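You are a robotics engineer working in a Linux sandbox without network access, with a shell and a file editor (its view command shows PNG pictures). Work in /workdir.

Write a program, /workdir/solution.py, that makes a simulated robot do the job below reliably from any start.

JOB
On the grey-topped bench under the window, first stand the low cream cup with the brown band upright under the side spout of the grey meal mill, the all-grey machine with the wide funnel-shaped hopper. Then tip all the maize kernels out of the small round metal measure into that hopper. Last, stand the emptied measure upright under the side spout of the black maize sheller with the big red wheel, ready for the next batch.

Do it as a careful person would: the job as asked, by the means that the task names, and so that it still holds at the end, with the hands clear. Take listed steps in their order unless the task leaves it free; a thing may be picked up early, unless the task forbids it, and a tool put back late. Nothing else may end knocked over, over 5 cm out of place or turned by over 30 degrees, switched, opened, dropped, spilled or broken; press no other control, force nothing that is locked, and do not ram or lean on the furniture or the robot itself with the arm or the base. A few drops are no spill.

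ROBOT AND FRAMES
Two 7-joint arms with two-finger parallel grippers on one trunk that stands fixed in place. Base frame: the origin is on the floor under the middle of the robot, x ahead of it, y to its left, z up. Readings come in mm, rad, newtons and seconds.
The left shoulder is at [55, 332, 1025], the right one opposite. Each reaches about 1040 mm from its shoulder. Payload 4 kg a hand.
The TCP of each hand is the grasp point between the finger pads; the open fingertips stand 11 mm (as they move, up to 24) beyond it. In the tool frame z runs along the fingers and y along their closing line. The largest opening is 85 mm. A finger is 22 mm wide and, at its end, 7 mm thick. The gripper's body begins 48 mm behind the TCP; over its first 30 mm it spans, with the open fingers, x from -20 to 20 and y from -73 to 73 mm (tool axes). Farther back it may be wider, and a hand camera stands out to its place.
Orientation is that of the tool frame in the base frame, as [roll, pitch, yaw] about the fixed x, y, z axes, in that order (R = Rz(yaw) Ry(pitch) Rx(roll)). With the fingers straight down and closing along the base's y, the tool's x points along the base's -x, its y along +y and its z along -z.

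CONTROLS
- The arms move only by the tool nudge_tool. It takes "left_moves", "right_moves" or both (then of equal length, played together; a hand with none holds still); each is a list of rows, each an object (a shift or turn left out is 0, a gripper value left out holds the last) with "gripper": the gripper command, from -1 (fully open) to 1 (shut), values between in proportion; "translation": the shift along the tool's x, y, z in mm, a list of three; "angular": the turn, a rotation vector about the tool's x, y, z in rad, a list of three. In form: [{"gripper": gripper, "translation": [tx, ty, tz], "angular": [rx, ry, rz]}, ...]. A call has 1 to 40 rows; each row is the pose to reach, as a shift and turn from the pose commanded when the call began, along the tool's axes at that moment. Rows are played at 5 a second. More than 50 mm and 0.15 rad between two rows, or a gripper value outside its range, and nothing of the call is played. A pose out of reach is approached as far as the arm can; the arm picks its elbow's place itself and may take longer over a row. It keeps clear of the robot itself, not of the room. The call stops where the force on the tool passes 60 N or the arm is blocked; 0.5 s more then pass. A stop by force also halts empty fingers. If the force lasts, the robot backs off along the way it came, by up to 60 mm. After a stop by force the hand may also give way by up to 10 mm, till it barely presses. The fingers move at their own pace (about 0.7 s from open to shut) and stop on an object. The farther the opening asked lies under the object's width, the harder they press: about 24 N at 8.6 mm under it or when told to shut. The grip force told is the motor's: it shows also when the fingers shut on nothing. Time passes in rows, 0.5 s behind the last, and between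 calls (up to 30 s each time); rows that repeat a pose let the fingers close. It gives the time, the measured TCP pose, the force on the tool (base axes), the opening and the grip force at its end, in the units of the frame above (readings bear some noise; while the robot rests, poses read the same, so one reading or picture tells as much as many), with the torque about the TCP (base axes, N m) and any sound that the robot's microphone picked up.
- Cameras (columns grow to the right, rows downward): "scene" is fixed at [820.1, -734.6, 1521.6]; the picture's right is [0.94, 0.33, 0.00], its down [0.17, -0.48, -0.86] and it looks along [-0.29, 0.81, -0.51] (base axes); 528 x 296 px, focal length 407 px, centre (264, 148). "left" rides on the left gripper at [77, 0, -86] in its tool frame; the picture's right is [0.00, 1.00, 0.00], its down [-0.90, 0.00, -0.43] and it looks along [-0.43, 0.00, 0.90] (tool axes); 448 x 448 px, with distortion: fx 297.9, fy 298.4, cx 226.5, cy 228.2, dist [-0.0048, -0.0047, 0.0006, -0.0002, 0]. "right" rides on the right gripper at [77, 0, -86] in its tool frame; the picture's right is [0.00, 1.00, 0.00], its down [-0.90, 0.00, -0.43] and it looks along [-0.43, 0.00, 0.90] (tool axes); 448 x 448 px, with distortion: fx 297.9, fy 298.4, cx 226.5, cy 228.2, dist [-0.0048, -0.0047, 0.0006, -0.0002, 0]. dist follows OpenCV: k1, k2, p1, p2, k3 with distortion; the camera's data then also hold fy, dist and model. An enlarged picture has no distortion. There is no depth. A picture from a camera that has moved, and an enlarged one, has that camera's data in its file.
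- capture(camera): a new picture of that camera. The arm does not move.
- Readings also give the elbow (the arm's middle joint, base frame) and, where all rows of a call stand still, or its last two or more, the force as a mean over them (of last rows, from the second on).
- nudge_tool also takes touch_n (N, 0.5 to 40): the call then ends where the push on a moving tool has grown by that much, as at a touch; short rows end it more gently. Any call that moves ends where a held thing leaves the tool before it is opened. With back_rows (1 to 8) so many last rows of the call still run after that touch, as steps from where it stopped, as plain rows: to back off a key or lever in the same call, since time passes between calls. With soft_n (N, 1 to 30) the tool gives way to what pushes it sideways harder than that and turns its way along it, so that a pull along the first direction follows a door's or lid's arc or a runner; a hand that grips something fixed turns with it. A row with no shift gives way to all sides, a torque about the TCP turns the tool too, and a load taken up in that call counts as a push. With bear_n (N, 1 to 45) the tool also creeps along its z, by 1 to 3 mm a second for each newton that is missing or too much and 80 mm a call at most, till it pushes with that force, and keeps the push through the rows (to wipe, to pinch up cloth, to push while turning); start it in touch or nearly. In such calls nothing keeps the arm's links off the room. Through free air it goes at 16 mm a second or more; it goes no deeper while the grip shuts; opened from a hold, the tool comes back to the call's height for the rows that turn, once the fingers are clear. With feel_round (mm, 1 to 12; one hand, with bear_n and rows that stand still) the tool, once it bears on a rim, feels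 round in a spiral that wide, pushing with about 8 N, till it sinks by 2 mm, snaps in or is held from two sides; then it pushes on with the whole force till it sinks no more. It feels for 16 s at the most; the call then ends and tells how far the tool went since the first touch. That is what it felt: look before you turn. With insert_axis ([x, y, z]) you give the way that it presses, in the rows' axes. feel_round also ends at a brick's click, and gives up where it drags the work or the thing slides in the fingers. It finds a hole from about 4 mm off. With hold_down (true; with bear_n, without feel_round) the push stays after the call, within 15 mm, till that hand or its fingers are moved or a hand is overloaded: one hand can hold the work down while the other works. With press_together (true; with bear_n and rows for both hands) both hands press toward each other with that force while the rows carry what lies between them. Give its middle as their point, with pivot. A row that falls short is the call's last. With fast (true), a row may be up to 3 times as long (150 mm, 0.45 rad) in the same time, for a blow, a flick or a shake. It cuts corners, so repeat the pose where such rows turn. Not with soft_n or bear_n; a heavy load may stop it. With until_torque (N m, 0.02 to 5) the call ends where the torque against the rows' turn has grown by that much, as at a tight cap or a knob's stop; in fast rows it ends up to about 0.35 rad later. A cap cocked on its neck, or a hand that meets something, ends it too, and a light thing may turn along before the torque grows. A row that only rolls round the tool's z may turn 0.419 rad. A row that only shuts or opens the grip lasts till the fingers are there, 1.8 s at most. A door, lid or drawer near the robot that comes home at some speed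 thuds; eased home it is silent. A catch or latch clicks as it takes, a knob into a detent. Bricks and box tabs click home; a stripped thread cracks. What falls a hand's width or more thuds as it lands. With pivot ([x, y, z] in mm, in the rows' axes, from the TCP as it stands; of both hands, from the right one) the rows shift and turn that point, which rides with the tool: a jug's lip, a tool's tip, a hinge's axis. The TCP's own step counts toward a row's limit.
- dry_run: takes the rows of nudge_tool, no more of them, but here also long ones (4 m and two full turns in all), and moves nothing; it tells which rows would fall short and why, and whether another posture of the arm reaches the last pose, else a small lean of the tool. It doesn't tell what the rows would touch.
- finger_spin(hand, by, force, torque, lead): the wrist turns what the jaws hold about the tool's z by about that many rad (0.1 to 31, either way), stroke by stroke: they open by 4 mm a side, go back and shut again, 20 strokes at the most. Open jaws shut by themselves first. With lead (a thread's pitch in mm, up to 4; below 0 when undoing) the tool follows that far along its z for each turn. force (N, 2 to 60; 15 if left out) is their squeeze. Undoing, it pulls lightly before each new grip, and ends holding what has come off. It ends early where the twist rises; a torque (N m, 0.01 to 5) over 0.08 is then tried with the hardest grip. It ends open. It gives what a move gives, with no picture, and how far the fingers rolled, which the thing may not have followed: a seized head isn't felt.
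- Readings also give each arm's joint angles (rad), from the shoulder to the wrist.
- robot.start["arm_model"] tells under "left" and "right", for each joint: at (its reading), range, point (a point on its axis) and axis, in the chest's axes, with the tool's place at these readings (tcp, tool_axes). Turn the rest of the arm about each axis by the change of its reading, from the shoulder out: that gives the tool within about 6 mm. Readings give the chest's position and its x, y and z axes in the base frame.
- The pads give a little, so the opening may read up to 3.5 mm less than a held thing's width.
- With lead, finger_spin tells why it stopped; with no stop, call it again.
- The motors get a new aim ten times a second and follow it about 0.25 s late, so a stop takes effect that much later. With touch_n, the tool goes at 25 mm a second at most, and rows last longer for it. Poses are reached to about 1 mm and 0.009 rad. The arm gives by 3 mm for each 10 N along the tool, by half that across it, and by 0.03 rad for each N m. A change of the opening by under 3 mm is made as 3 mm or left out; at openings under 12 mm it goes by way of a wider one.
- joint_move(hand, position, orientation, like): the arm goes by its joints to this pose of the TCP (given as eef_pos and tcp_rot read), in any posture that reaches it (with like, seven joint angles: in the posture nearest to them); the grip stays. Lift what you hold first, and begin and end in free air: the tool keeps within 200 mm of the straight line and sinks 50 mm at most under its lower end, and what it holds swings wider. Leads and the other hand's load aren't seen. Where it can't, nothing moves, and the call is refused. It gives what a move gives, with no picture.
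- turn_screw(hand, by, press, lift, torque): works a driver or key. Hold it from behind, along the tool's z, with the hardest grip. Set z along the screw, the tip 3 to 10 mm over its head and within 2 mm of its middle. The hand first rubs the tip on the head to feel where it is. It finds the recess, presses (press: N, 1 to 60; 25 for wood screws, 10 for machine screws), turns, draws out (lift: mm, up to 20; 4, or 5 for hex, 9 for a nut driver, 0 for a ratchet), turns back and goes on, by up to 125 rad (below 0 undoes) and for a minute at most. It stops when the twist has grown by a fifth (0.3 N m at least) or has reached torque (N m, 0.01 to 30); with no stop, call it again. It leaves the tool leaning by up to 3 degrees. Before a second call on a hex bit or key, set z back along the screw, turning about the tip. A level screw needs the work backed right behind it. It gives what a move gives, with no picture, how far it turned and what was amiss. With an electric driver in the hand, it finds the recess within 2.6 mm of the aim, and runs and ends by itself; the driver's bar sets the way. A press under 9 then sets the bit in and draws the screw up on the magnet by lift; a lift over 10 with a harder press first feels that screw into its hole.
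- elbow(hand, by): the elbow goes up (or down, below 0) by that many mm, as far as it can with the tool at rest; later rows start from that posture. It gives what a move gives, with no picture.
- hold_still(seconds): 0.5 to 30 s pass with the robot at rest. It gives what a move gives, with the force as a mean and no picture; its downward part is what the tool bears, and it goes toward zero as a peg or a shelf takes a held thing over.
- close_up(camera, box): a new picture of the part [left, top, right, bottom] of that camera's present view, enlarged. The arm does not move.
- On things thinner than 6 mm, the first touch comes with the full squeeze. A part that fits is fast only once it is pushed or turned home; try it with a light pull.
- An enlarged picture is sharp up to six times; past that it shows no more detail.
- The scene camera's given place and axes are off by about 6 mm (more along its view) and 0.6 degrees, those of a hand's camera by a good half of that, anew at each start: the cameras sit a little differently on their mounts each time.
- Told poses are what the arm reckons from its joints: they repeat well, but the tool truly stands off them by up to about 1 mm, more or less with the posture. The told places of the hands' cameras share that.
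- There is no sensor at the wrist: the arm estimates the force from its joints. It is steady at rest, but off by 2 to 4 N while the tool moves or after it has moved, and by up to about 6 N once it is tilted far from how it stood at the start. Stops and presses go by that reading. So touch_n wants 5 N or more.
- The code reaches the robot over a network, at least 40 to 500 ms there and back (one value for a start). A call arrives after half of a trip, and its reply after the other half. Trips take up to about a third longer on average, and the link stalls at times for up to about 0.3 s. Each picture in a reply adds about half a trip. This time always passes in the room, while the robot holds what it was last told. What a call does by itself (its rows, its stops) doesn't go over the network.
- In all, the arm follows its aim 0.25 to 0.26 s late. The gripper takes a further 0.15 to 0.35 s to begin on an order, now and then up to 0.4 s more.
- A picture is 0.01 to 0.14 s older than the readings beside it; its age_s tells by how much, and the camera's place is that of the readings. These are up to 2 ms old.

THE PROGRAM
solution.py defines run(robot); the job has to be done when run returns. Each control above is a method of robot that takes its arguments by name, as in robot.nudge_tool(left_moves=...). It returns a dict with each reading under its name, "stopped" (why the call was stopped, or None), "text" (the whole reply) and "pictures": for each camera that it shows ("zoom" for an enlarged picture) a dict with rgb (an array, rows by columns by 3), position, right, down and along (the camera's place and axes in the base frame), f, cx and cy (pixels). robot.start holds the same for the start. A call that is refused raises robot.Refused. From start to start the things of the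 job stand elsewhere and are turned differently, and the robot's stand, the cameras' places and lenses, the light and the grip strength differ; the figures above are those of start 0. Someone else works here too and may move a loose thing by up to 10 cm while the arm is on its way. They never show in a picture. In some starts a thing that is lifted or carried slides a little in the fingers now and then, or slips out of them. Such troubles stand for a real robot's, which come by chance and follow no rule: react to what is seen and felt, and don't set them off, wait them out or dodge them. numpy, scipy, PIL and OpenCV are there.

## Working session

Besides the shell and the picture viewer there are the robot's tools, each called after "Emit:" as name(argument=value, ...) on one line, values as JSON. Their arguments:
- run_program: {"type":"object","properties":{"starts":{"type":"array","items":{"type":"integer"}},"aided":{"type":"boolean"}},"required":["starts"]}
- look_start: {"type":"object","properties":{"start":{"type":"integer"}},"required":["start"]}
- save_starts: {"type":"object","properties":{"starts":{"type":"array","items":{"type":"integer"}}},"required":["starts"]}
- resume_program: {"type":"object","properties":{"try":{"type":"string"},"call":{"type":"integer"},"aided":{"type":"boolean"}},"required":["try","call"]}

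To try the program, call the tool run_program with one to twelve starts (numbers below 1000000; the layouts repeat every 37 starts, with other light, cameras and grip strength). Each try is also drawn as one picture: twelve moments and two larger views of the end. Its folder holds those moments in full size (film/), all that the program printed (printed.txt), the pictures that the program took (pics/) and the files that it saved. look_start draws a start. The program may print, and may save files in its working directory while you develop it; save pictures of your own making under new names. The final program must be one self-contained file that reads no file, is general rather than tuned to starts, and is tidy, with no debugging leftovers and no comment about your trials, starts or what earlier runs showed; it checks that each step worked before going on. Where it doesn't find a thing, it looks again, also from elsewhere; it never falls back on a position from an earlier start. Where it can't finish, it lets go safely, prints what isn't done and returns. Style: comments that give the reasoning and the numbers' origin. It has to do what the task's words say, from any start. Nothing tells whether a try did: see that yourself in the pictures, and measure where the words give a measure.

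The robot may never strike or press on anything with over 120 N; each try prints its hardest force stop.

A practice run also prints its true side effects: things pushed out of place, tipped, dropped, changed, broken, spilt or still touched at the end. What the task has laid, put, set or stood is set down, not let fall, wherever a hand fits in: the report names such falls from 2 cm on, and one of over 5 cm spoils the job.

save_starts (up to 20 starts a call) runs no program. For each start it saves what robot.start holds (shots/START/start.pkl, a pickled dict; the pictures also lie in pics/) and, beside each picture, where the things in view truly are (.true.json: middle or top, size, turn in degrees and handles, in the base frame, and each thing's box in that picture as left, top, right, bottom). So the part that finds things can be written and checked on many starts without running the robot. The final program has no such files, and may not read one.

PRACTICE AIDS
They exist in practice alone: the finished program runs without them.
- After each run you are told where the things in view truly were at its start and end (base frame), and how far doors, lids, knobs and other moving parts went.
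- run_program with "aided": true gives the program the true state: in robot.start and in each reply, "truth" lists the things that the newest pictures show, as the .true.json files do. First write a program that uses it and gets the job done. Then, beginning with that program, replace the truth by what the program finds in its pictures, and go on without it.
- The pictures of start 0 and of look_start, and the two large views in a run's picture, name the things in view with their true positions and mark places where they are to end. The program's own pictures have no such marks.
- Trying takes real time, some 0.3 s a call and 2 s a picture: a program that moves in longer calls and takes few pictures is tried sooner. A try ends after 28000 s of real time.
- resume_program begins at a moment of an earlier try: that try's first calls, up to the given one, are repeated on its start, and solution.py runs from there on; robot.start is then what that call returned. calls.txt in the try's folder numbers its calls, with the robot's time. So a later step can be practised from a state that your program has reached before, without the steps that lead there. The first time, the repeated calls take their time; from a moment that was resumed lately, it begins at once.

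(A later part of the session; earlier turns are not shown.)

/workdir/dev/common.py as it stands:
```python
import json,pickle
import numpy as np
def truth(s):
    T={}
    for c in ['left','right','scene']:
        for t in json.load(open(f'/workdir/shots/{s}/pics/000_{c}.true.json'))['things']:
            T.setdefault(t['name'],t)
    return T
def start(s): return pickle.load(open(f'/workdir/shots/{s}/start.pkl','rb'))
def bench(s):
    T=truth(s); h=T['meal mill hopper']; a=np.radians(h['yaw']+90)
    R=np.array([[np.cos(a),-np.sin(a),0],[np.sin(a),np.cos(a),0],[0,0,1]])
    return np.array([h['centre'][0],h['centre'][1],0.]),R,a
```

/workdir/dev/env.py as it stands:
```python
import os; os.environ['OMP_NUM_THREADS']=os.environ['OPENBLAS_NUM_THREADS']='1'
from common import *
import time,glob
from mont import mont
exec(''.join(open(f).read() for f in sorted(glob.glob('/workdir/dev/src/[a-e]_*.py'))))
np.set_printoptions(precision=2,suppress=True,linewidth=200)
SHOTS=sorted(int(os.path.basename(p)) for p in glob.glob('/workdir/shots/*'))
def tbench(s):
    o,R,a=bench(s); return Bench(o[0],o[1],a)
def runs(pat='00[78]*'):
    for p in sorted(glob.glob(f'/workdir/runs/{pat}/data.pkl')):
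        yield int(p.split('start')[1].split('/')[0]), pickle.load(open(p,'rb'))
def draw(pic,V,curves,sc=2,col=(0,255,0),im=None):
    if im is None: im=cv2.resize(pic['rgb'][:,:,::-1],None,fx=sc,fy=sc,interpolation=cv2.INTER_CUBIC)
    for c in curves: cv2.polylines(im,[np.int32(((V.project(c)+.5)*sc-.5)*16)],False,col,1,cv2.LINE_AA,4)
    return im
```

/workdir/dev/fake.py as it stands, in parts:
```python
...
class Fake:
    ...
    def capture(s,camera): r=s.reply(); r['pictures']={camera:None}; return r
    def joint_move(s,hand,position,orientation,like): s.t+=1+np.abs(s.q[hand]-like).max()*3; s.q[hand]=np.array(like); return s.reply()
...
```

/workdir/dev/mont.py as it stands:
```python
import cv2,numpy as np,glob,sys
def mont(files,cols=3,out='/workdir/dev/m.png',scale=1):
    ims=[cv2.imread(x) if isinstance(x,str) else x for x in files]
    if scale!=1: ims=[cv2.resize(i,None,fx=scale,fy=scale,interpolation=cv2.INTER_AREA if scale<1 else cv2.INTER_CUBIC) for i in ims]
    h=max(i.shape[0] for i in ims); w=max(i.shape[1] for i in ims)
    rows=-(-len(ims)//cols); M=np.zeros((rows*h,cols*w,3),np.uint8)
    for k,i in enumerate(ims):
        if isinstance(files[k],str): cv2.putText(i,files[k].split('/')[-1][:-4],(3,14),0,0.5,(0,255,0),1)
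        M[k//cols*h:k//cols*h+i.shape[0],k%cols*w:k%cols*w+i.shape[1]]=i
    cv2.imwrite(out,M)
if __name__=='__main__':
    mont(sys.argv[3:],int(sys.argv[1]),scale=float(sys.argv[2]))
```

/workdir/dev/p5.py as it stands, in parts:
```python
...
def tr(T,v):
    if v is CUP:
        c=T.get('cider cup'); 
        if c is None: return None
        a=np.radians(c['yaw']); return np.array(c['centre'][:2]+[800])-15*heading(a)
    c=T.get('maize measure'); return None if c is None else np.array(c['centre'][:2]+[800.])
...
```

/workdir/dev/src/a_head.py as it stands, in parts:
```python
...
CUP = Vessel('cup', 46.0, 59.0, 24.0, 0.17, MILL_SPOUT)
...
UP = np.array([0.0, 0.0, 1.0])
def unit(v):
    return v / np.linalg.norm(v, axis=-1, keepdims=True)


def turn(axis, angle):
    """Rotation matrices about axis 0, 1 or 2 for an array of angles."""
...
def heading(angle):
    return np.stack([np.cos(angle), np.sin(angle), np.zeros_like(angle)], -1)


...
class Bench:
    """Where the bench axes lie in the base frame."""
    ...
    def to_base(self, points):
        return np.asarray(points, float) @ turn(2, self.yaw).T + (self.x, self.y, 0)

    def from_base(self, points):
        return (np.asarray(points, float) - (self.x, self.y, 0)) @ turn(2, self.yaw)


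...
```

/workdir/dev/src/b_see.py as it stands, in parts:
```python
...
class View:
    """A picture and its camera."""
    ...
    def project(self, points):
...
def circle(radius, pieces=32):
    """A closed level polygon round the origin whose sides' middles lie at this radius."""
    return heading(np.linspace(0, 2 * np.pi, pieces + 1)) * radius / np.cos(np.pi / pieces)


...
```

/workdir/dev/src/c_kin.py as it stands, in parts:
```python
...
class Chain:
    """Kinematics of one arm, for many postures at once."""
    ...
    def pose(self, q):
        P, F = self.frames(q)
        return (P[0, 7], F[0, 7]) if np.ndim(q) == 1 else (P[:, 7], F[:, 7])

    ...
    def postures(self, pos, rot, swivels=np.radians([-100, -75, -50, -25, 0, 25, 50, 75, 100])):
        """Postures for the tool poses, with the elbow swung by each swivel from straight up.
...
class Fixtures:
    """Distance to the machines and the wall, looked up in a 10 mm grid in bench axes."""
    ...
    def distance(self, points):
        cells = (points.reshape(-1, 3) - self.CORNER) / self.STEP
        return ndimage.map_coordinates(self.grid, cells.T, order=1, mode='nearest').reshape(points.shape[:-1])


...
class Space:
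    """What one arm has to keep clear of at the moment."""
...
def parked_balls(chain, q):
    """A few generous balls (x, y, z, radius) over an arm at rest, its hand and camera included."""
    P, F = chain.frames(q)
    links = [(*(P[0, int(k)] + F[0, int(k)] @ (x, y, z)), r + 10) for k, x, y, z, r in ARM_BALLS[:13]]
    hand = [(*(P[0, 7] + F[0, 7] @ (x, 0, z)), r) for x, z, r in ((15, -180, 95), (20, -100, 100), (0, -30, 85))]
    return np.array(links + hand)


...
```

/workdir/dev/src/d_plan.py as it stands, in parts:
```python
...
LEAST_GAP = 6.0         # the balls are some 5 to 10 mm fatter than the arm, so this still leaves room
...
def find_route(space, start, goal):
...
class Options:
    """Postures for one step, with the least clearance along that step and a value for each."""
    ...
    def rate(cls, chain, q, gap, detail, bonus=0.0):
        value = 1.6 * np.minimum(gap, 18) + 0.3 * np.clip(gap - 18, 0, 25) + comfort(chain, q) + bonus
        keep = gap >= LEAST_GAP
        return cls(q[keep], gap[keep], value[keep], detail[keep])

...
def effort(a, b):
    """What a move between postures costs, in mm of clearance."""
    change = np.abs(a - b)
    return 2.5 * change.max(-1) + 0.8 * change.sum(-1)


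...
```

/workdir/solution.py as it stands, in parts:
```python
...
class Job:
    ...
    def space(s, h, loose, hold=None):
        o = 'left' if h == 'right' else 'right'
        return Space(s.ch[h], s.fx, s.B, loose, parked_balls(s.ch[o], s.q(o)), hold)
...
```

```bash
cd /workdir; for s in 8 13 23 5; do echo == $s; grep -E "^(shut|lift|over|down|prepour|pour[0-9]|postpour|off|cup|measure|STOP)|TEXT" runs/008_start$s/printed.txt | cut -c1-150; done
```

```text
== 8
cup left lean 70 side -1.0 gap 15 tot 32
shut_cup t29 c[100 243 830] tilt 1 intool [-40 -51  11] w 8.5 f 29.6 F [-2.1, 1.3, 1.6]
lift_cup t30 c[103 242 843] tilt 3 intool [-41 -49  14] w 8.1 f 29.8 F [-1.6, 0.0, -0.2]
STOPPED stopped (left hand): the held thing left the tool; the commanded pose is now the measured one
  TEXT ['stopped (left hand): the held thing left the tool; the commanded pose is now the measured one']
over_cup t45 c[125 224 829] tilt 0 intool [ -40 -346  208] w 0.0 f 22.9 F [-1.2, 1.2, 1.3]
down_cup t48 c[125 224 829] tilt 0 intool [ -21 -349  201] w 0.0 f 22.8 F [-0.9, 0.8, 2.2]
off_cup t52 c[125 224 829] tilt 0 intool [ -37 -347  277] w 34.0 f 0.0 F [-0.8, 1.2, 2.3]
measure left lean 48 side 1.0 gap 11 tot 48
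shut_measure t91 c[259 185 835] tilt 0 intool [-21  38  31] w 8.1 f 29.4 F [-0.5, -0.3, 1.0]
lift_measure t92 c[261 184 850] tilt 2 intool [-21  39  35] w 8.1 f 13.7 F [-0.4, 0.8, -0.2]
prepour t99 c[  30   47 1138] tilt 2 intool [-26  38  36] w 6.9 f 29.5 F [0.8, -0.2, 0.8]
pour4 t106 c[  38   61 1143] tilt 72 intool [-28  37  36] w 6.4 f 29.2 F [-0.3, 0.7, 0.2]
pour6 t110 c[  33   53 1134] tilt 90 intool [-28  39  37] w 6.4 f 28.8 F [-1.2, 0.8, 0.0]
pour8 t112 c[  26   41 1142] tilt 108 intool [-28  39  37] w 6.4 f 28.2 F [0.1, 0.4, 0.4]
pour10 t115 c[  17   27 1147] tilt 126 intool [-27  40  36] w 6.4 f 28.7 F [-0.5, 0.7, 2.1]
postpour t125 c[  27   51 1138] tilt 4 intool [-29  40  32] w 4.8 f 26.6 F [-0.5, -0.1, -0.8]
over_measure t140 c[  4 248 845] tilt 4 intool [-29  41  34] w 4.8 f 27.0 F [-2.7, 1.2, 1.3]
STOPPED stopped in row 5 (left hand): the force on the tool changed by as much as was asked; the commanded pose now lies on the row's line, as far alo
  TEXT ["stopped in row 5 (left hand): the force on the tool changed by as much as was asked; the commanded pose now lies on the row's line, as far al
down_measure t142 c[  3 248 838] tilt 4 intool [-28  41  34] w 4.8 f 27.5 F [-2.0, 0.2, 2.5]
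off_measure t146 c[  2 249 835] tilt 0 intool [-30  39  77] w 34.0 f 0.0 F [-1.3, 1.1, 1.9]
== 13
cup left lean 63 side -1.0 gap 14 tot 33
shut_cup t28 c[106 184 831] tilt 2 intool [-26 -43  33] w 8.5 f 42.9 F [0.4, 1.7, -1.6]
lift_cup t30 c[105 185 849] tilt 2 intool [-26 -43  34] w 8.5 f 42.5 F [-1.5, 2.5, -4.7]
over_cup t45 c[  21 -112  847] tilt 8 intool [-24 -40  40] w 4.8 f 40.3 F [-0.1, -0.8, -3.9]
STOPPED stopped in row 5 (left hand): the force on the tool changed by as much as was asked; the commanded pose now lies on the row's line, as far alo
  TEXT ["stopped in row 5 (left hand): the force on the tool changed by as much as was asked; the commanded pose now lies on the row's line, as far al
down_cup t48 c[  21 -112  835] tilt 8 intool [-24 -41  41] w 4.8 f 40.4 F [1.2, -0.5, -3.5]
off_cup t52 c[  25 -112  829] tilt 0 intool [-31 -37 110] w 34.0 f 0.1 F [0.0, -0.5, -2.6]
measure left lean 56 side -1.0 gap 13 tot 55
shut_measure t94 c[349 103 835] tilt 0 intool [-28 -38  25] w 8.8 f 42.8 F [0.2, -1.9, -2.8]
lift_measure t96 c[349 103 852] tilt 0 intool [-29 -37  26] w 8.8 f 43.0 F [-0.1, -1.3, -5.3]
prepour t107 c[ -33  -47 1144] tilt 0 intool [-28 -38  26] w 8.8 f 43.1 F [0.6, 0.8, -3.3]
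pour4 t116 c[ -37  -52 1146] tilt 73 intool [-28 -38  26] w 8.8 f 42.9 F [1.4, -2.2, -2.8]
pour6 t120 c[ -31  -44 1135] tilt 92 intool [-28 -38  27] w 8.8 f 42.1 F [2.0, -0.6, -2.3]
pour8 t123 c[ -23  -33 1141] tilt 110 intool [-28 -38  27] w 8.8 f 43.1 F [1.5, -1.9, -1.5]
pour10 t126 c[ -14  -20 1144] tilt 128 intool [-28 -38  26] w 8.8 f 43.0 F [2.6, -1.5, -0.5]
postpour t139 c[ -30  -46 1144] tilt 4 intool [-27 -38  29] w 8.5 f 42.4 F [0.1, 0.8, -2.9]
STOPPED stopped (left hand): the held thing left the tool; the commanded pose is now the measured one
  TEXT ['heard: thud', 'stopped (left hand): the held thing left the tool; the commanded pose is now the measured one']
over_measure t150 c[136 254 835] tilt 0 intool [-85  77 -27] w 0.0 f 34.7 F [-0.3, 3.2, -0.5]
down_measure t153 c[136 254 835] tilt 0 intool [-67  77 -40] w 0.0 f 34.6 F [-1.0, 2.2, 0.5]
off_measure t157 c[136 254 835] tilt 0 intool [-78  77  19] w 34.0 f 0.0 F [-1.4, 2.7, -1.8]
== 23
cup right lean 70 side -1.0 gap 7 tot 1
shut_cup t36 c[306 141 830] tilt 1 intool [-37 -51  18] w 9.1 f 29.8 F [-1.0, 2.9, 0.3]
lift_cup t37 c[310 136 840] tilt 4 intool [-40 -49  21] w 8.0 f 29.9 F [-0.6, 2.1, -4.5]
over_cup t57 c[  16 -111  842] tilt 1 intool [-41 -52  25] w 4.4 f 27.2 F [-0.2, 2.1, -3.3]
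STOPPED stopped in row 5 (right hand): the force on the tool changed by as much as was asked; the commanded pose now lies on the row's line, as far al
  TEXT ["stopped in row 5 (right hand): the force on the tool changed by as much as was asked; the commanded pose now lies on the row's line, as far a
down_cup t59 c[  17 -111  829] tilt 0 intool [-41 -52  25] w 4.4 f 27.1 F [-0.1, 2.1, -2.0]
off_cup t63 c[  17 -111  829] tilt 0 intool [-48 -51 100] w 34.0 f 0.0 F [-0.8, 2.9, -2.4]
measure right lean 70 side -1.0 gap 16 tot 57
shut_measure t100 c[127 201 835] tilt 0 intool [-38 -33  12] w 11.6 f 29.6 F [-2.2, 2.5, 2.2]
lift_measure t102 c[139 202 845] tilt 5 intool [-34 -37  23] w 8.0 f 29.5 F [-0.9, 1.5, -2.5]
prepour t108 c[   0  -57 1141] tilt 5 intool [-36 -37  24] w 7.6 f 29.4 F [-0.2, 0.8, -3.0]
pour4 t115 c[  -2  -68 1142] tilt 72 intool [-35 -39  23] w 7.6 f 29.5 F [-1.2, 1.4, -3.9]
pour6 t117 c[   1  -58 1131] tilt 88 intool [-34 -41  25] w 6.8 f 29.8 F [-0.2, 1.8, -4.7]
pour8 t120 c[   4  -46 1138] tilt 106 intool [-34 -40  25] w 6.8 f 29.0 F [-0.5, 2.1, -3.8]
pour10 t122 c[   6  -32 1143] tilt 124 intool [-34 -41  25] w 6.8 f 29.6 F [-0.9, 2.7, -3.1]
postpour t131 c[   2  -53 1139] tilt 8 intool [-35 -42  26] w 4.8 f 26.9 F [-0.2, 1.0, -2.6]
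over_measure t140 c[  7 261 846] tilt 8 intool [-37 -42  26] w 4.8 f 26.7 F [-0.5, 0.5, -0.7]
STOPPED stopped in row 5 (right hand): the force on the tool changed by as much as was asked; the commanded pose now lies on the row's line, as far al
  TEXT ["stopped in row 5 (right hand): the force on the tool changed by as much as was asked; the commanded pose now lies on the row's line, as far a
down_measure t142 c[  7 260 841] tilt 10 intool [-34 -43  24] w 4.8 f 26.5 F [0.3, 0.5, -1.1]
off_measure t146 c[  8 263 835] tilt 0 intool [-43 -43 100] w 34.0 f 0.1 F [0.4, 0.3, 0.2]
== 5
cup left lean 63 side -1.0 gap 16 tot 38
shut_cup t25 c[230 187 830] tilt 1 intool [-38 -42  11] w 8.9 f 38.4 F [0.4, 4.5, -1.2]
lift_cup t27 c[230 187 850] tilt 1 intool [-38 -43  12] w 8.9 f 38.7 F [2.8, 6.1, -2.5]
over_cup t41 c[ -11 -113  850] tilt 1 intool [-37 -43  12] w 8.9 f 39.3 F [0.7, 4.7, -0.4]
down_cup t43 c[ -10 -113  830] tilt 1 intool [-37 -43  11] w 8.9 f 39.2 F [0.4, 6.8, 0.9]
off_cup t48 c[ -10 -112  829] tilt 0 intool [-48 -41  76] w 33.5 f 0.1 F [1.9, 5.0, -0.3]
measure right lean 70 side -1.0 gap 16 tot 58
shut_measure t90 c[ 57 216 835] tilt 1 intool [-37 -35  13] w 11.1 f 38.7 F [-1.5, -0.9, 2.8]
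lift_measure t92 c[ 66 223 847] tilt 3 intool [-34 -39  21] w 7.6 f 38.9 F [-1.3, -1.9, -4.8]
prepour t103 c[  -1  -56 1141] tilt 3 intool [-36 -39  22] w 7.6 f 38.4 F [0.6, -1.4, -4.8]
pour4 t109 c[  -2  -67 1142] tilt 72 intool [-34 -39  22] w 7.6 f 39.0 F [-1.4, -2.3, -2.7]
pour6 t111 c[   0  -57 1133] tilt 91 intool [-33 -39  22] w 7.6 f 39.2 F [0.6, -1.5, -4.1]
pour8 t114 c[   2  -44 1139] tilt 109 intool [-34 -39  23] w 7.6 f 39.0 F [1.1, -1.1, -1.5]
pour10 t116 c[   4  -28 1144] tilt 127 intool [-34 -39  22] w 7.6 f 38.6 F [0.9, -1.1, -2.8]
postpour t125 c[  -1  -55 1142] tilt 4 intool [-33 -39  22] w 7.6 f 38.8 F [0.0, -1.9, -2.3]
over_measure t135 c[  9 255 850] tilt 4 intool [-35 -39  22] w 7.6 f 38.7 F [0.8, -1.3, -2.0]
STOPPED stopped in row 5 (right hand): the force on the tool changed by as much as was asked; the commanded pose now lies on the row's line, as far al
  TEXT ["stopped in row 5 (right hand): the force on the tool changed by as much as was asked; the commanded pose now lies on the row's line, as far a
down_measure t137 c[  9 256 838] tilt 4 intool [-33 -40  22] w 7.6 f 38.7 F [-0.1, -2.4, -0.6]
off_measure t141 c[  8 257 835] tilt 0 intool [-44 -41  97] w 34.3 f 0.1 F [-1.1, -0.1, -1.2]
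```

```bash
cd /workdir/dev; cat > p8.py <<'E'
from env import *
from p5 import tr
ims=[]
for s,d in runs('008*'):
    T={}
    for e in d:
        T.update(e['truth'])
        if e['tag'] in('survey','pre_cup','off_cup') and 'cider cup' in e['truth']:
            V=View(e['pic']); f=tr(T,CUP); a=np.radians(T['cider cup']['yaw'])
            g=np.arange(-100,100,.8); P=f+np.stack(np.broadcast_arrays(g[None,:],-g[:,None],50.),-1)@turn(2,a).T
            im=V.at(e['pic']['rgb'],P)[:,:,::-1].copy(); cv2.putText(im,f"{s} {e['tag']}",(3,14),0,0.5,(0,255,0),1); ims.append(im)
mont(ims[:28],7)
E
python3 p8.py
```

```text
(no output)
```

View /workdir/dev/m.png

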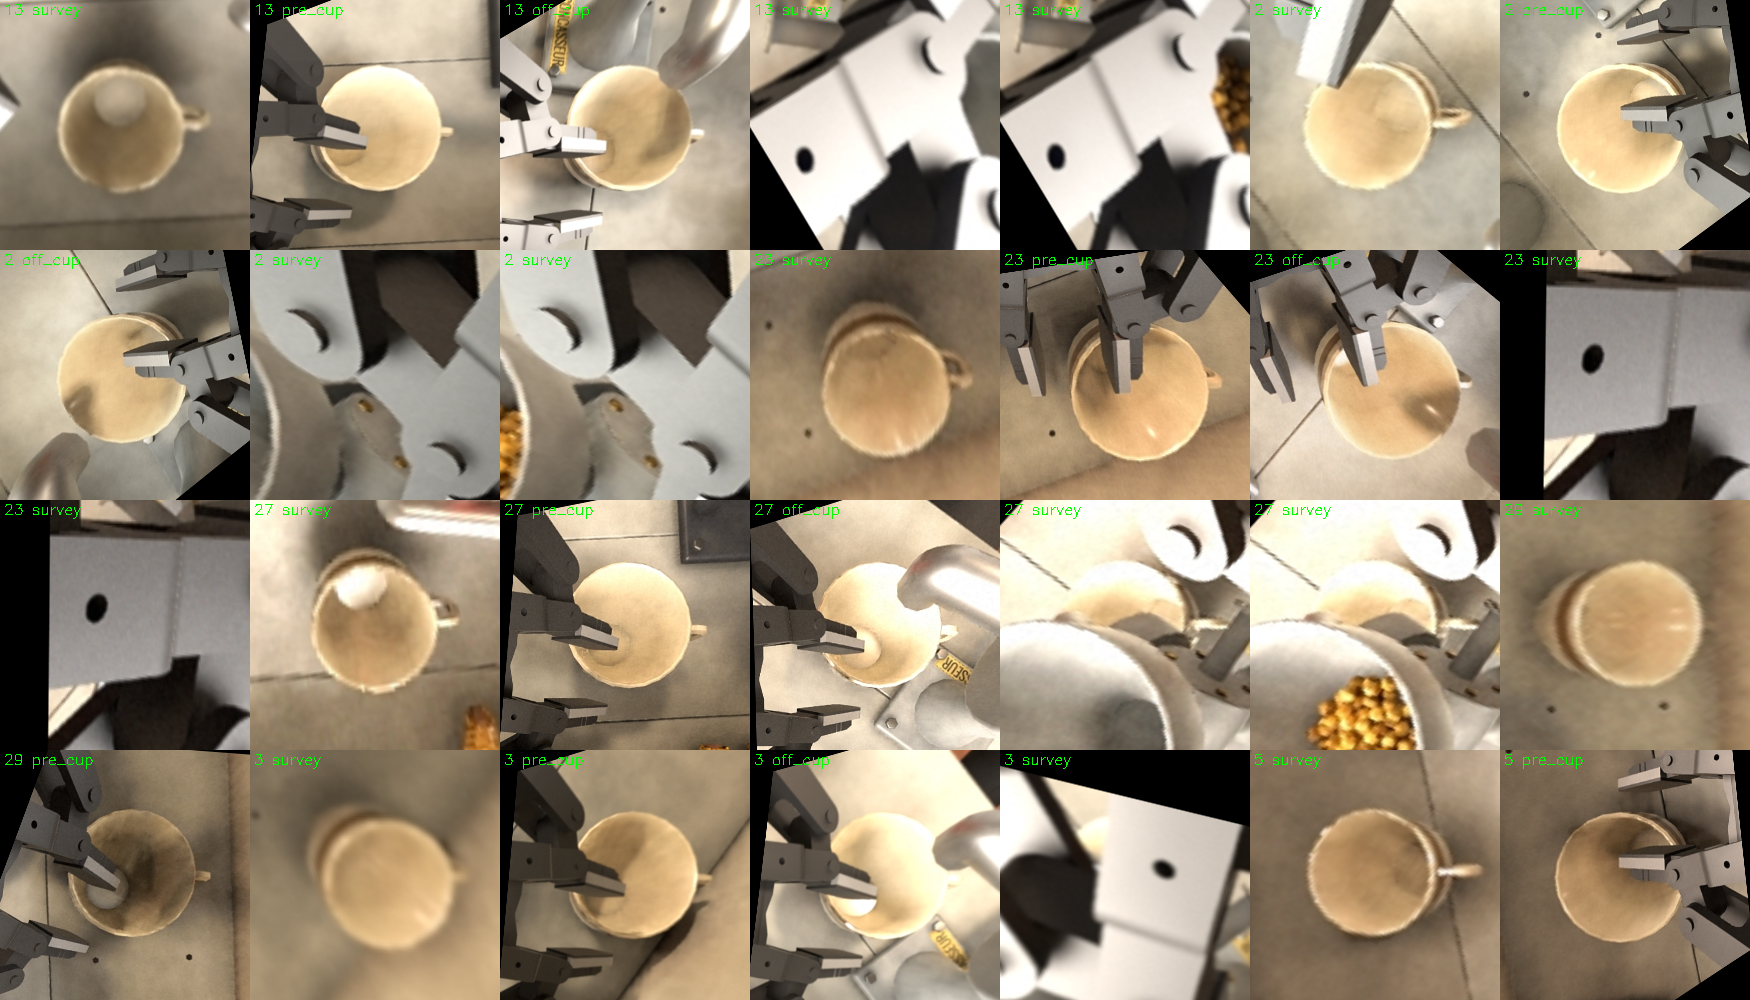

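```bash
cd /workdir/dev; python3 - <<'E'
from common import *
print(truth(0)['cider cup'],truth(0)['maize measure'])
E
cat > src/e_look.py <<'E'


CAMERA_PLACE = np.array([77.0, 0, -86])                     # on the hand, in tool axes
CAMERA_AXES = np.array([[0, 1, 0], [-0.9026, 0, -0.4305], [-0.4305, 0, 0.9026]]).T


def lookouts(space, targets, distances, slant):
    """Postures for looking down on the targets, and for each which of them it shows.

    The camera stands within `distances` of their middle and up to about `slant` off the vertical.
    """
    random, count = np.random.default_rng(0), 700
    middle = (targets.min(0) + targets.max(0)) / 2
    back = unit(UP + heading(random.uniform(0, 2 * np.pi, count)) * np.tan(slant) * np.sqrt(random.random((count, 1))))
    eye = middle + back * random.uniform(*distances, (count, 1))
    right = unit(np.cross(heading(random.uniform(0, 2 * np.pi, count)), back))
    # The fingers hide the picture's lower corners, so the camera aims a little under the middle.
    axes = np.stack([right, np.cross(right, back), -back], -1) @ turn(0, -random.uniform(0, 0.35, count))
    rot = axes @ CAMERA_AXES.T
    q, index = space.chain.postures(eye - rot @ CAMERA_PLACE, rot, np.radians([-50, -25, 0, 25, 50]))
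    sights = targets - eye[:, None]
    x, y, z = np.moveaxis(sights @ axes, -1, 0)
    framed = (np.abs(x) < 0.68 * z) & (y > -0.7 * z) & (y < np.where(np.abs(x) < 0.27 * z, 0.6, 0.12) * z)
    rays = targets[:, None] - unit(sights)[:, :, None] * np.arange(25, 300, 14)[:, None]
    shown = framed & (space.fixtures.distance(space.bench.from_base(rays)) > -3).all(-1)
    gap = space.gap(q) - 2 * LEAST_GAP if len(q) else np.zeros(0)
    return Options.rate(space.chain, q, gap, np.c_[axes[index, :, 0], shown[index]])
E
cat > src/x_survey.py <<'E'

import pickle
def run(robot):
    st=robot.start; T={t['name']:t for t in st['truth']}; h=T['meal mill hopper']; B=Bench(*h['centre'][:2],np.radians(h['yaw']+90)); fx=Fixtures()
    ch={h:Chain(st,h) for h in('left','right')}; Q={h:np.array(st[h+'_joint angles']) for h in ch}
    hand=min(ch,key=lambda h:np.linalg.norm(ch[h].shoulder-B.to_base((150,170,1000)))); o='left' if hand=='right' else 'right'
    sp=Space(ch[hand],fx,B,[],parked_balls(ch[o],Q[o])); q=Q[hand]; D=[]
    rims=np.r_[circle(66,8)[1:]+(0,0,1075),circle(38,8)[1:]+(0,390,1096)]
    zone=np.array([(u,v,865) for u in (60,160,260,360) for v in (30,170,310,450)]+[(-180,v,800) for v in (100,250)],float)
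    targets=B.to_base(np.r_[rims,zone]); right=None
    for slant in (0.25,0.7):
        O=lookouts(sp,targets,(480,620),slant); worth=O.value-effort(q,O.q)+150*O.detail[:,3:].mean(1)
        if right is not None: worth-=40*np.maximum(O.detail[:,:3]@right,-0.3)
        k=worth.argmax(); print('n',len(O.q),'shown',O.detail[k,3:].mean(),'gap',O.gap[k],'dot',None if right is None else O.detail[k,:3]@right,'eff',effort(q,O.q[k])); right=O.detail[k,:3]
        for w in find_route(sp,q,O.q[k]):
            p,R=ch[hand].pose(w); r=robot.joint_move(hand=hand,position=p.tolist(),orientation=Rotation.from_matrix(R).as_euler('xyz').tolist(),like=w.tolist())
        q=np.array(r[hand+'_joint angles']); r=robot.capture(camera=hand); T.update({t['name']:t for t in r['truth']}); pic=r['pictures'][hand]
        D.append(dict(tag='survey',pic=pic,cam=hand,truth=dict(T),width=85))
        if 'cider cup' in T:
            c=np.array(T['cider cup']['centre']); V=View(pic); px=V.project(c); half=V.focal[0]*110/np.linalg.norm(c-V.eye)
            box=np.clip([px[0]-half,px[1]-half,px[0]+half,px[1]+half],0,447).round().astype(int).tolist()
            D.append(dict(tag='zoom',pic=robot.close_up(camera=hand,box=box)['pictures']['zoom'],cam=hand,truth=dict(T),width=85))
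    print('t',r['time']); pickle.dump(D,open('data.pkl','wb'))
E
cat src/a_head.py src/b_see.py src/c_kin.py src/d_plan.py src/e_look.py src/x_survey.py > ../solution.py
```

```text
{'name': 'cider cup', 'centre': [913.0, 289.0, 829.0], 'size': [125.0, 95.0, 59.0], 'yaw': -67.0, 'tilt': 0, 'foot_top_z': [800.0, 859.0], 'box': [178, 398, 236, 449]} {'name': 'maize measure', 'centre': [739.0, 434.0, 835.0], 'size': [84.0, 80.0, 70.0], 'yaw': 61.0, 'tilt': 0, 'foot_top_z': [800.0, 870.0], 'box': [259, 333, 311, 397]}
```

Emit:
run_program(starts=[0,3,13,20,23,27], aided=true)

```text
start 0: the program crashed; ended at 22 s after 12 calls; force stops 0; side effects: none; picture: runs/011_start0/film.png
truly, at the start (base frame, mm): cider cup middle [913.0, 289.0, 829.0], turned -67.0 degrees; meal mill cup spot top [650.0, 32.0, 800.0], turned -90.0 degrees; maize measure middle [739.0, 434.0, 835.0], turned 61.0 degrees; meal mill hopper middle [650.0, 150.0, 1029.0], turned -90.0 degrees; sheller cup spot top [650.0, 400.0, 800.0], turned -90.0 degrees; sheller crank middle [588.0, 540.0, 945.0], turned to -0.0 degrees (shut 0.0, open 360.0); meal mill crank middle [545.0, 150.0, 875.0], turned to 0.0 degrees (shut 0.0, open 360.0); sausage filler crank middle [528.0, -150.0, 862.0], turned to 0.0 degrees (shut 0.0, open 360.0); egg middle [528.0, -610.0, 824.0], turned -13.0 degrees
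truly, at the end (base frame, mm): cider cup middle [913.0, 289.0, 829.0], turned -67.0 degrees; meal mill cup spot top [650.0, 32.0, 800.0], turned -90.0 degrees; maize measure middle [739.0, 434.0, 835.0], turned 61.0 degrees; meal mill hopper middle [650.0, 150.0, 1029.0], turned -90.0 degrees; sheller cup spot top [650.0, 400.0, 800.0], turned -90.0 degrees; sausage filler crank middle [528.0, -150.0, 862.0], turned to 0.0 degrees (shut 0.0, open 360.0); egg middle [528.0, -610.0, 824.0], turned -13.0 degrees
truly, parts that move: sheller crank turns from 0 (shut) to 360 (open) degrees: -0 at the start, -0 to -0 on the way, -0 at the end; meal mill crank turns from 0 (shut) to 360 (open) degrees: 0 at the start, 0 to 0 on the way, 0 at the end; sausage filler crank turns from 0 (shut) to 360 (open) degrees: 0 at the start, 0 to 0 on the way, 0 at the end
n 73 shown 0.7941176470588235 gap 57.797384808037805 dot None eff 10.541391378230204
n 1520 shown 0.9705882352941176 gap 58.985442053596444 dot -0.28379464857602826 eff 6.865692521773299
Traceback (most recent call last):
  File "solution.py", line 799, in run
    print('t',r['time']); pickle.dump(D,open('data.pkl','wb'))
              ~^^^^^^^^
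KeyError: 'time'

start 3: the program crashed; ended at 21 s after 11 calls; force stops 0; side effects: none; picture: runs/011_start3/film.png
truly, at the start (base frame, mm): cider cup middle [874.0, -539.0, 829.0], turned -9.0 degrees; meal mill cup spot top [482.0, -437.0, 800.0], turned -135.0 degrees; maize measure middle [806.0, -273.0, 835.0], turned 101.0 degrees; meal mill hopper middle [566.0, -354.0, 1029.0], turned -135.0 degrees; sheller cup spot top [742.0, -177.0, 800.0], turned -135.0 degrees; meal mill crank middle [491.0, -279.0, 875.0], turned to 0.0 degrees (shut 0.0, open 360.0); sausage filler crank middle [267.0, -479.0, 862.0], turned to 0.0 degrees (shut 0.0, open 360.0)
truly, at the end (base frame, mm): cider cup middle [874.0, -539.0, 829.0], turned -9.0 degrees; meal mill cup spot top [482.0, -437.0, 800.0], turned -135.0 degrees; maize measure middle [806.0, -273.0, 835.0], turned 101.0 degrees; meal mill hopper middle [566.0, -354.0, 1029.0], turned -135.0 degrees; sheller cup spot top [742.0, -177.0, 800.0], turned -135.0 degrees
truly, parts that move: meal mill crank turns from 0 (shut) to 360 (open) degrees: 0 at the start, 0 to 0 on the way, 0 at the end; sausage filler crank turns from 0 (shut) to 360 (open) degrees: 0 at the start, 0 to 0 on the way, 0 at the end
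n 27 shown 0.7941176470588235 gap 54.02259681359183 dot None eff 12.428488869765985
n 1265 shown 0.9117647058823529 gap 64.36148472032261 dot -0.6515619286732938 eff 7.181938238834826
Traceback (most recent call last):
  File "solution.py", line 799, in run
    print('t',r['time']); pickle.dump(D,open('data.pkl','wb'))
              ~^^^^^^^^
KeyError: 'time'

start 13: the program crashed; ended at 22 s after 10 calls; force stops 0; side effects: none; picture: runs/011_start13/film.png
truly, at the start (base frame, mm): cider cup middle [441.0, 702.0, 829.0], turned 132.0 degrees; meal mill cup spot top [578.0, 412.0, 800.0], turned -45.0 degrees; maize measure middle [669.0, 815.0, 835.0], turned -169.0 degrees; meal mill hopper middle [495.0, 495.0, 1029.0], turned -45.0 degrees; sheller cup spot top [318.0, 672.0, 800.0], turned -45.0 degrees; sheller crank middle [175.0, 727.0, 945.0], turned to -0.0 degrees (shut 0.0, open 360.0); meal mill crank middle [420.0, 420.0, 875.0], turned to 0.0 degrees (shut 0.0, open 360.0)
truly, at the end (base frame, mm): cider cup middle [441.0, 702.0, 829.0], turned 132.0 degrees; meal mill cup spot top [578.0, 412.0, 800.0], turned -45.0 degrees; maize measure middle [669.0, 815.0, 835.0], turned -169.0 degrees; meal mill hopper middle [495.0, 495.0, 1029.0], turned -45.0 degrees; sheller cup spot top [318.0, 672.0, 800.0], turned -45.0 degrees; sheller crank middle [175.0, 727.0, 945.0], turned to -0.0 degrees (shut 0.0, open 360.0)
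truly, parts that move: sheller crank turns from 0 (shut) to 360 (open) degrees: -0 at the start, -0 to -0 on the way, -0 at the end; meal mill crank turns from 0 (shut) to 360 (open) degrees: 0 at the start, 0 to 0 on the way, 0 at the end
n 408 shown 0.8823529411764706 gap 75.04668207367854 dot None eff 7.732034588438353
n 1576 shown 0.8823529411764706 gap 51.879063925901164 dot -0.15586998313304795 eff 8.578754610390538
Traceback (most recent call last):
  File "solution.py", line 799, in run
    print('t',r['time']); pickle.dump(D,open('data.pkl','wb'))
              ~^^^^^^^^
KeyError: 'time'

start 20: the program crashed; ended at 23 s after 11 calls; force stops 0; side effects: none; picture: runs/011_start20/film.png
truly, at the start (base frame, mm): cider cup middle [998.0, -29.0, 829.0], turned 180.0 degrees; meal mill cup spot top [650.0, -268.0, 800.0], turned -90.0 degrees; maize measure middle [724.0, 17.0, 835.0], turned 111.0 degrees; meal mill hopper middle [650.0, -150.0, 1029.0], turned -90.0 degrees; sheller cup spot top [650.0, 100.0, 800.0], turned -90.0 degrees; sheller crank middle [588.0, 240.0, 945.0], turned to -0.0 degrees (shut 0.0, open 360.0); sausage filler crank middle [528.0, -450.0, 862.0], turned to 0.0 degrees (shut 0.0, open 360.0); meal mill crank middle [545.0, -150.0, 875.0], turned to 0.0 degrees (shut 0.0, open 360.0)
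truly, at the end (base frame, mm): cider cup middle [998.0, -29.0, 829.0], turned 180.0 degrees; meal mill cup spot top [650.0, -268.0, 800.0], turned -90.0 degrees; maize measure middle [724.0, 17.0, 835.0], turned 111.0 degrees; meal mill hopper middle [650.0, -150.0, 1029.0], turned -90.0 degrees; sheller cup spot top [650.0, 100.0, 800.0], turned -90.0 degrees; sausage filler crank middle [528.0, -450.0, 862.0], turned to 0.0 degrees (shut 0.0, open 360.0); meal mill crank middle [545.0, -150.0, 875.0], turned to 0.0 degrees (shut 0.0, open 360.0)
truly, parts that move: sheller crank turns from 0 (shut) to 360 (open) degrees: -0 at the start, -0 to -0 on the way, -0 at the end; sausage filler crank turns from 0 (shut) to 360 (open) degrees: 0 at the start, 0 to 0 on the way, 0 at the end; meal mill crank turns from 0 (shut) to 360 (open) degrees: 0 at the start, 0 to 0 on the way, 0 at the end
n 17 shown 0.7941176470588235 gap 54.72571062273704 dot None eff 10.341151161604559
n 1182 shown 0.9705882352941176 gap 60.757467818760006 dot -0.28379464857602826 eff 6.6139578485829125
Traceback (most recent call last):
  File "solution.py", line 799, in run
    print('t',r['time']); pickle.dump(D,open('data.pkl','wb'))
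              ~^^^^^^^^
KeyError: 'time'

start 23: the program crashed; ended at 21 s after 11 calls; force stops 0; side effects: none; picture: runs/011_start23/film.png
truly, at the start (base frame, mm): cider cup middle [1006.0, -58.0, 829.0], turned 70.0 degrees; meal mill cup spot top [700.0, -318.0, 800.0], turned -90.0 degrees; maize measure middle [828.0, 2.0, 835.0], turned -99.0 degrees; meal mill hopper middle [700.0, -200.0, 1029.0], turned -90.0 degrees; sheller cup spot top [700.0, 50.0, 800.0], turned -90.0 degrees; sheller crank middle [638.0, 190.0, 945.0], turned to -0.0 degrees (shut 0.0, open 360.0); meal mill crank middle [595.0, -200.0, 875.0], turned to 0.0 degrees (shut 0.0, open 360.0); sausage filler crank middle [578.0, -500.0, 862.0], turned to 0.0 degrees (shut 0.0, open 360.0)
truly, at the end (base frame, mm): cider cup middle [1006.0, -58.0, 829.0], turned 70.0 degrees; meal mill cup spot top [700.0, -318.0, 800.0], turned -90.0 degrees; maize measure middle [828.0, 2.0, 835.0], turned -99.0 degrees; meal mill hopper middle [700.0, -200.0, 1029.0], turned -90.0 degrees; sheller cup spot top [700.0, 50.0, 800.0], turned -90.0 degrees; sheller crank middle [638.0, 190.0, 945.0], turned to -0.0 degrees (shut 0.0, open 360.0)
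truly, parts that move: sheller crank turns from 0 (shut) to 360 (open) degrees: -0 at the start, -0 to -0 on the way, -0 at the end; meal mill crank turns from 0 (shut) to 360 (open) degrees: 0 at the start, 0 to 0 on the way, 0 at the end; sausage filler crank turns from 0 (shut) to 360 (open) degrees: 0 at the start, 0 to 0 on the way, 0 at the end
n 17 shown 0.7352941176470589 gap 51.68703643203891 dot None eff 13.258400379588545
n 1216 shown 0.9117647058823529 gap 74.00517649441417 dot -0.11742566519134293 eff 7.099117475642457
Traceback (most recent call last):
  File "solution.py", line 799, in run
    print('t',r['time']); pickle.dump(D,open('data.pkl','wb'))
              ~^^^^^^^^
KeyError: 'time'

start 27: the program crashed; ended at 21 s after 11 calls; force stops 0; side effects: none; picture: runs/011_start27/film.png
truly, at the start (base frame, mm): cider cup middle [468.0, -837.0, 829.0], turned -3.0 degrees; meal mill cup spot top [82.0, -700.0, 800.0], turned 180.0 degrees; maize measure middle [256.0, -889.0, 835.0], turned 65.0 degrees; meal mill hopper middle [200.0, -700.0, 1029.0], turned 180.0 degrees; sheller cup spot top [450.0, -700.0, 800.0], turned 180.0 degrees; meal mill crank middle [200.0, -595.0, 875.0], turned to 0.0 degrees (shut 0.0, open 360.0); sausage filler crank middle [-100.0, -578.0, 862.0], turned to 0.0 degrees (shut 0.0, open 360.0)
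truly, at the end (base frame, mm): cider cup middle [468.0, -837.0, 829.0], turned -3.0 degrees; meal mill cup spot top [82.0, -700.0, 800.0], turned 180.0 degrees; maize measure middle [256.0, -889.0, 835.0], turned 65.0 degrees; meal mill hopper middle [200.0, -700.0, 1029.0], turned 180.0 degrees; sheller cup spot top [450.0, -700.0, 800.0], turned 180.0 degrees
truly, parts that move: meal mill crank turns from 0 (shut) to 360 (open) degrees: 0 at the start, 0 to 0 on the way, 0 at the end; sausage filler crank turns from 0 (shut) to 360 (open) degrees: 0 at the start, 0 to 0 on the way, 0 at the end
n 256 shown 0.9411764705882353 gap 69.94436826732863 dot None eff 9.32811791520676
n 1208 shown 0.9117647058823529 gap 69.70303080544409 dot -0.34840528997902986 eff 7.007614905710296
Traceback (most recent call last):
  File "solution.py", line 799, in run
    print('t',r['time']); pickle.dump(D,open('data.pkl','wb'))
              ~^^^^^^^^
KeyError: 'time'
```

```bash
cd /workdir; ls runs/011_start0/pics; cat runs/011_start0/pics/*zoom*.json | head -c 900; echo; cat runs/011_start0/pics/0*_left.json | tail -c 500; python3 dev/mont.py 6 0.7 $(for s in 0 3 13 20 23 27; do ls runs/011_start$s/pics/*.png | grep -v 000_; done)
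```

```text
000_left.json
000_left.png
000_right.json
000_right.png
000_scene.json
000_scene.png
008_left.json
008_left.png
009_zoom.json
009_zoom.png
014_left.json
014_left.png
015_zoom.json
015_zoom.png
{"position": [619.0, 371.0, 1443.3], "right": [-0.0026, -0.998, 0.0635], "down": [-0.9944, -0.0042, -0.106], "along": [0.1061, -0.0635, -0.9923], "f": 1385.4, "cx": 135.3, "cy": 713.6, "age_s": 0.049}{"position": [464.4, 289.6, 1432.4], "right": [-0.8506, 0.2543, -0.4603], "down": [0.1675, 0.9608, 0.2212], "along": [0.4985, 0.111, -0.8597], "f": 1518.1, "cx": 438.2, "cy": 347.3, "age_s": 0.037}
0.998, 0.0636], "down": [-0.9944, -0.0042, -0.1058], "along": [0.1059, -0.0635, -0.9923], "f": 297.9, "cx": 226.5, "cy": 228.2, "fy": 298.4, "dist": [-0.0048, -0.0047, 0.0006, -0.0002, 0], "model": "radial", "age_s": 0.046}{"position": [464.3, 289.5, 1432.3], "right": [-0.8504, 0.2547, -0.4604], "down": [0.1677, 0.9607, 0.2214], "along": [0.4987, 0.1109, -0.8596], "f": 297.9, "cx": 226.5, "cy": 228.2, "fy": 298.4, "dist": [-0.0048, -0.0047, 0.0006, -0.0002, 0], "model": "radial", "age_s": 0.021}
```

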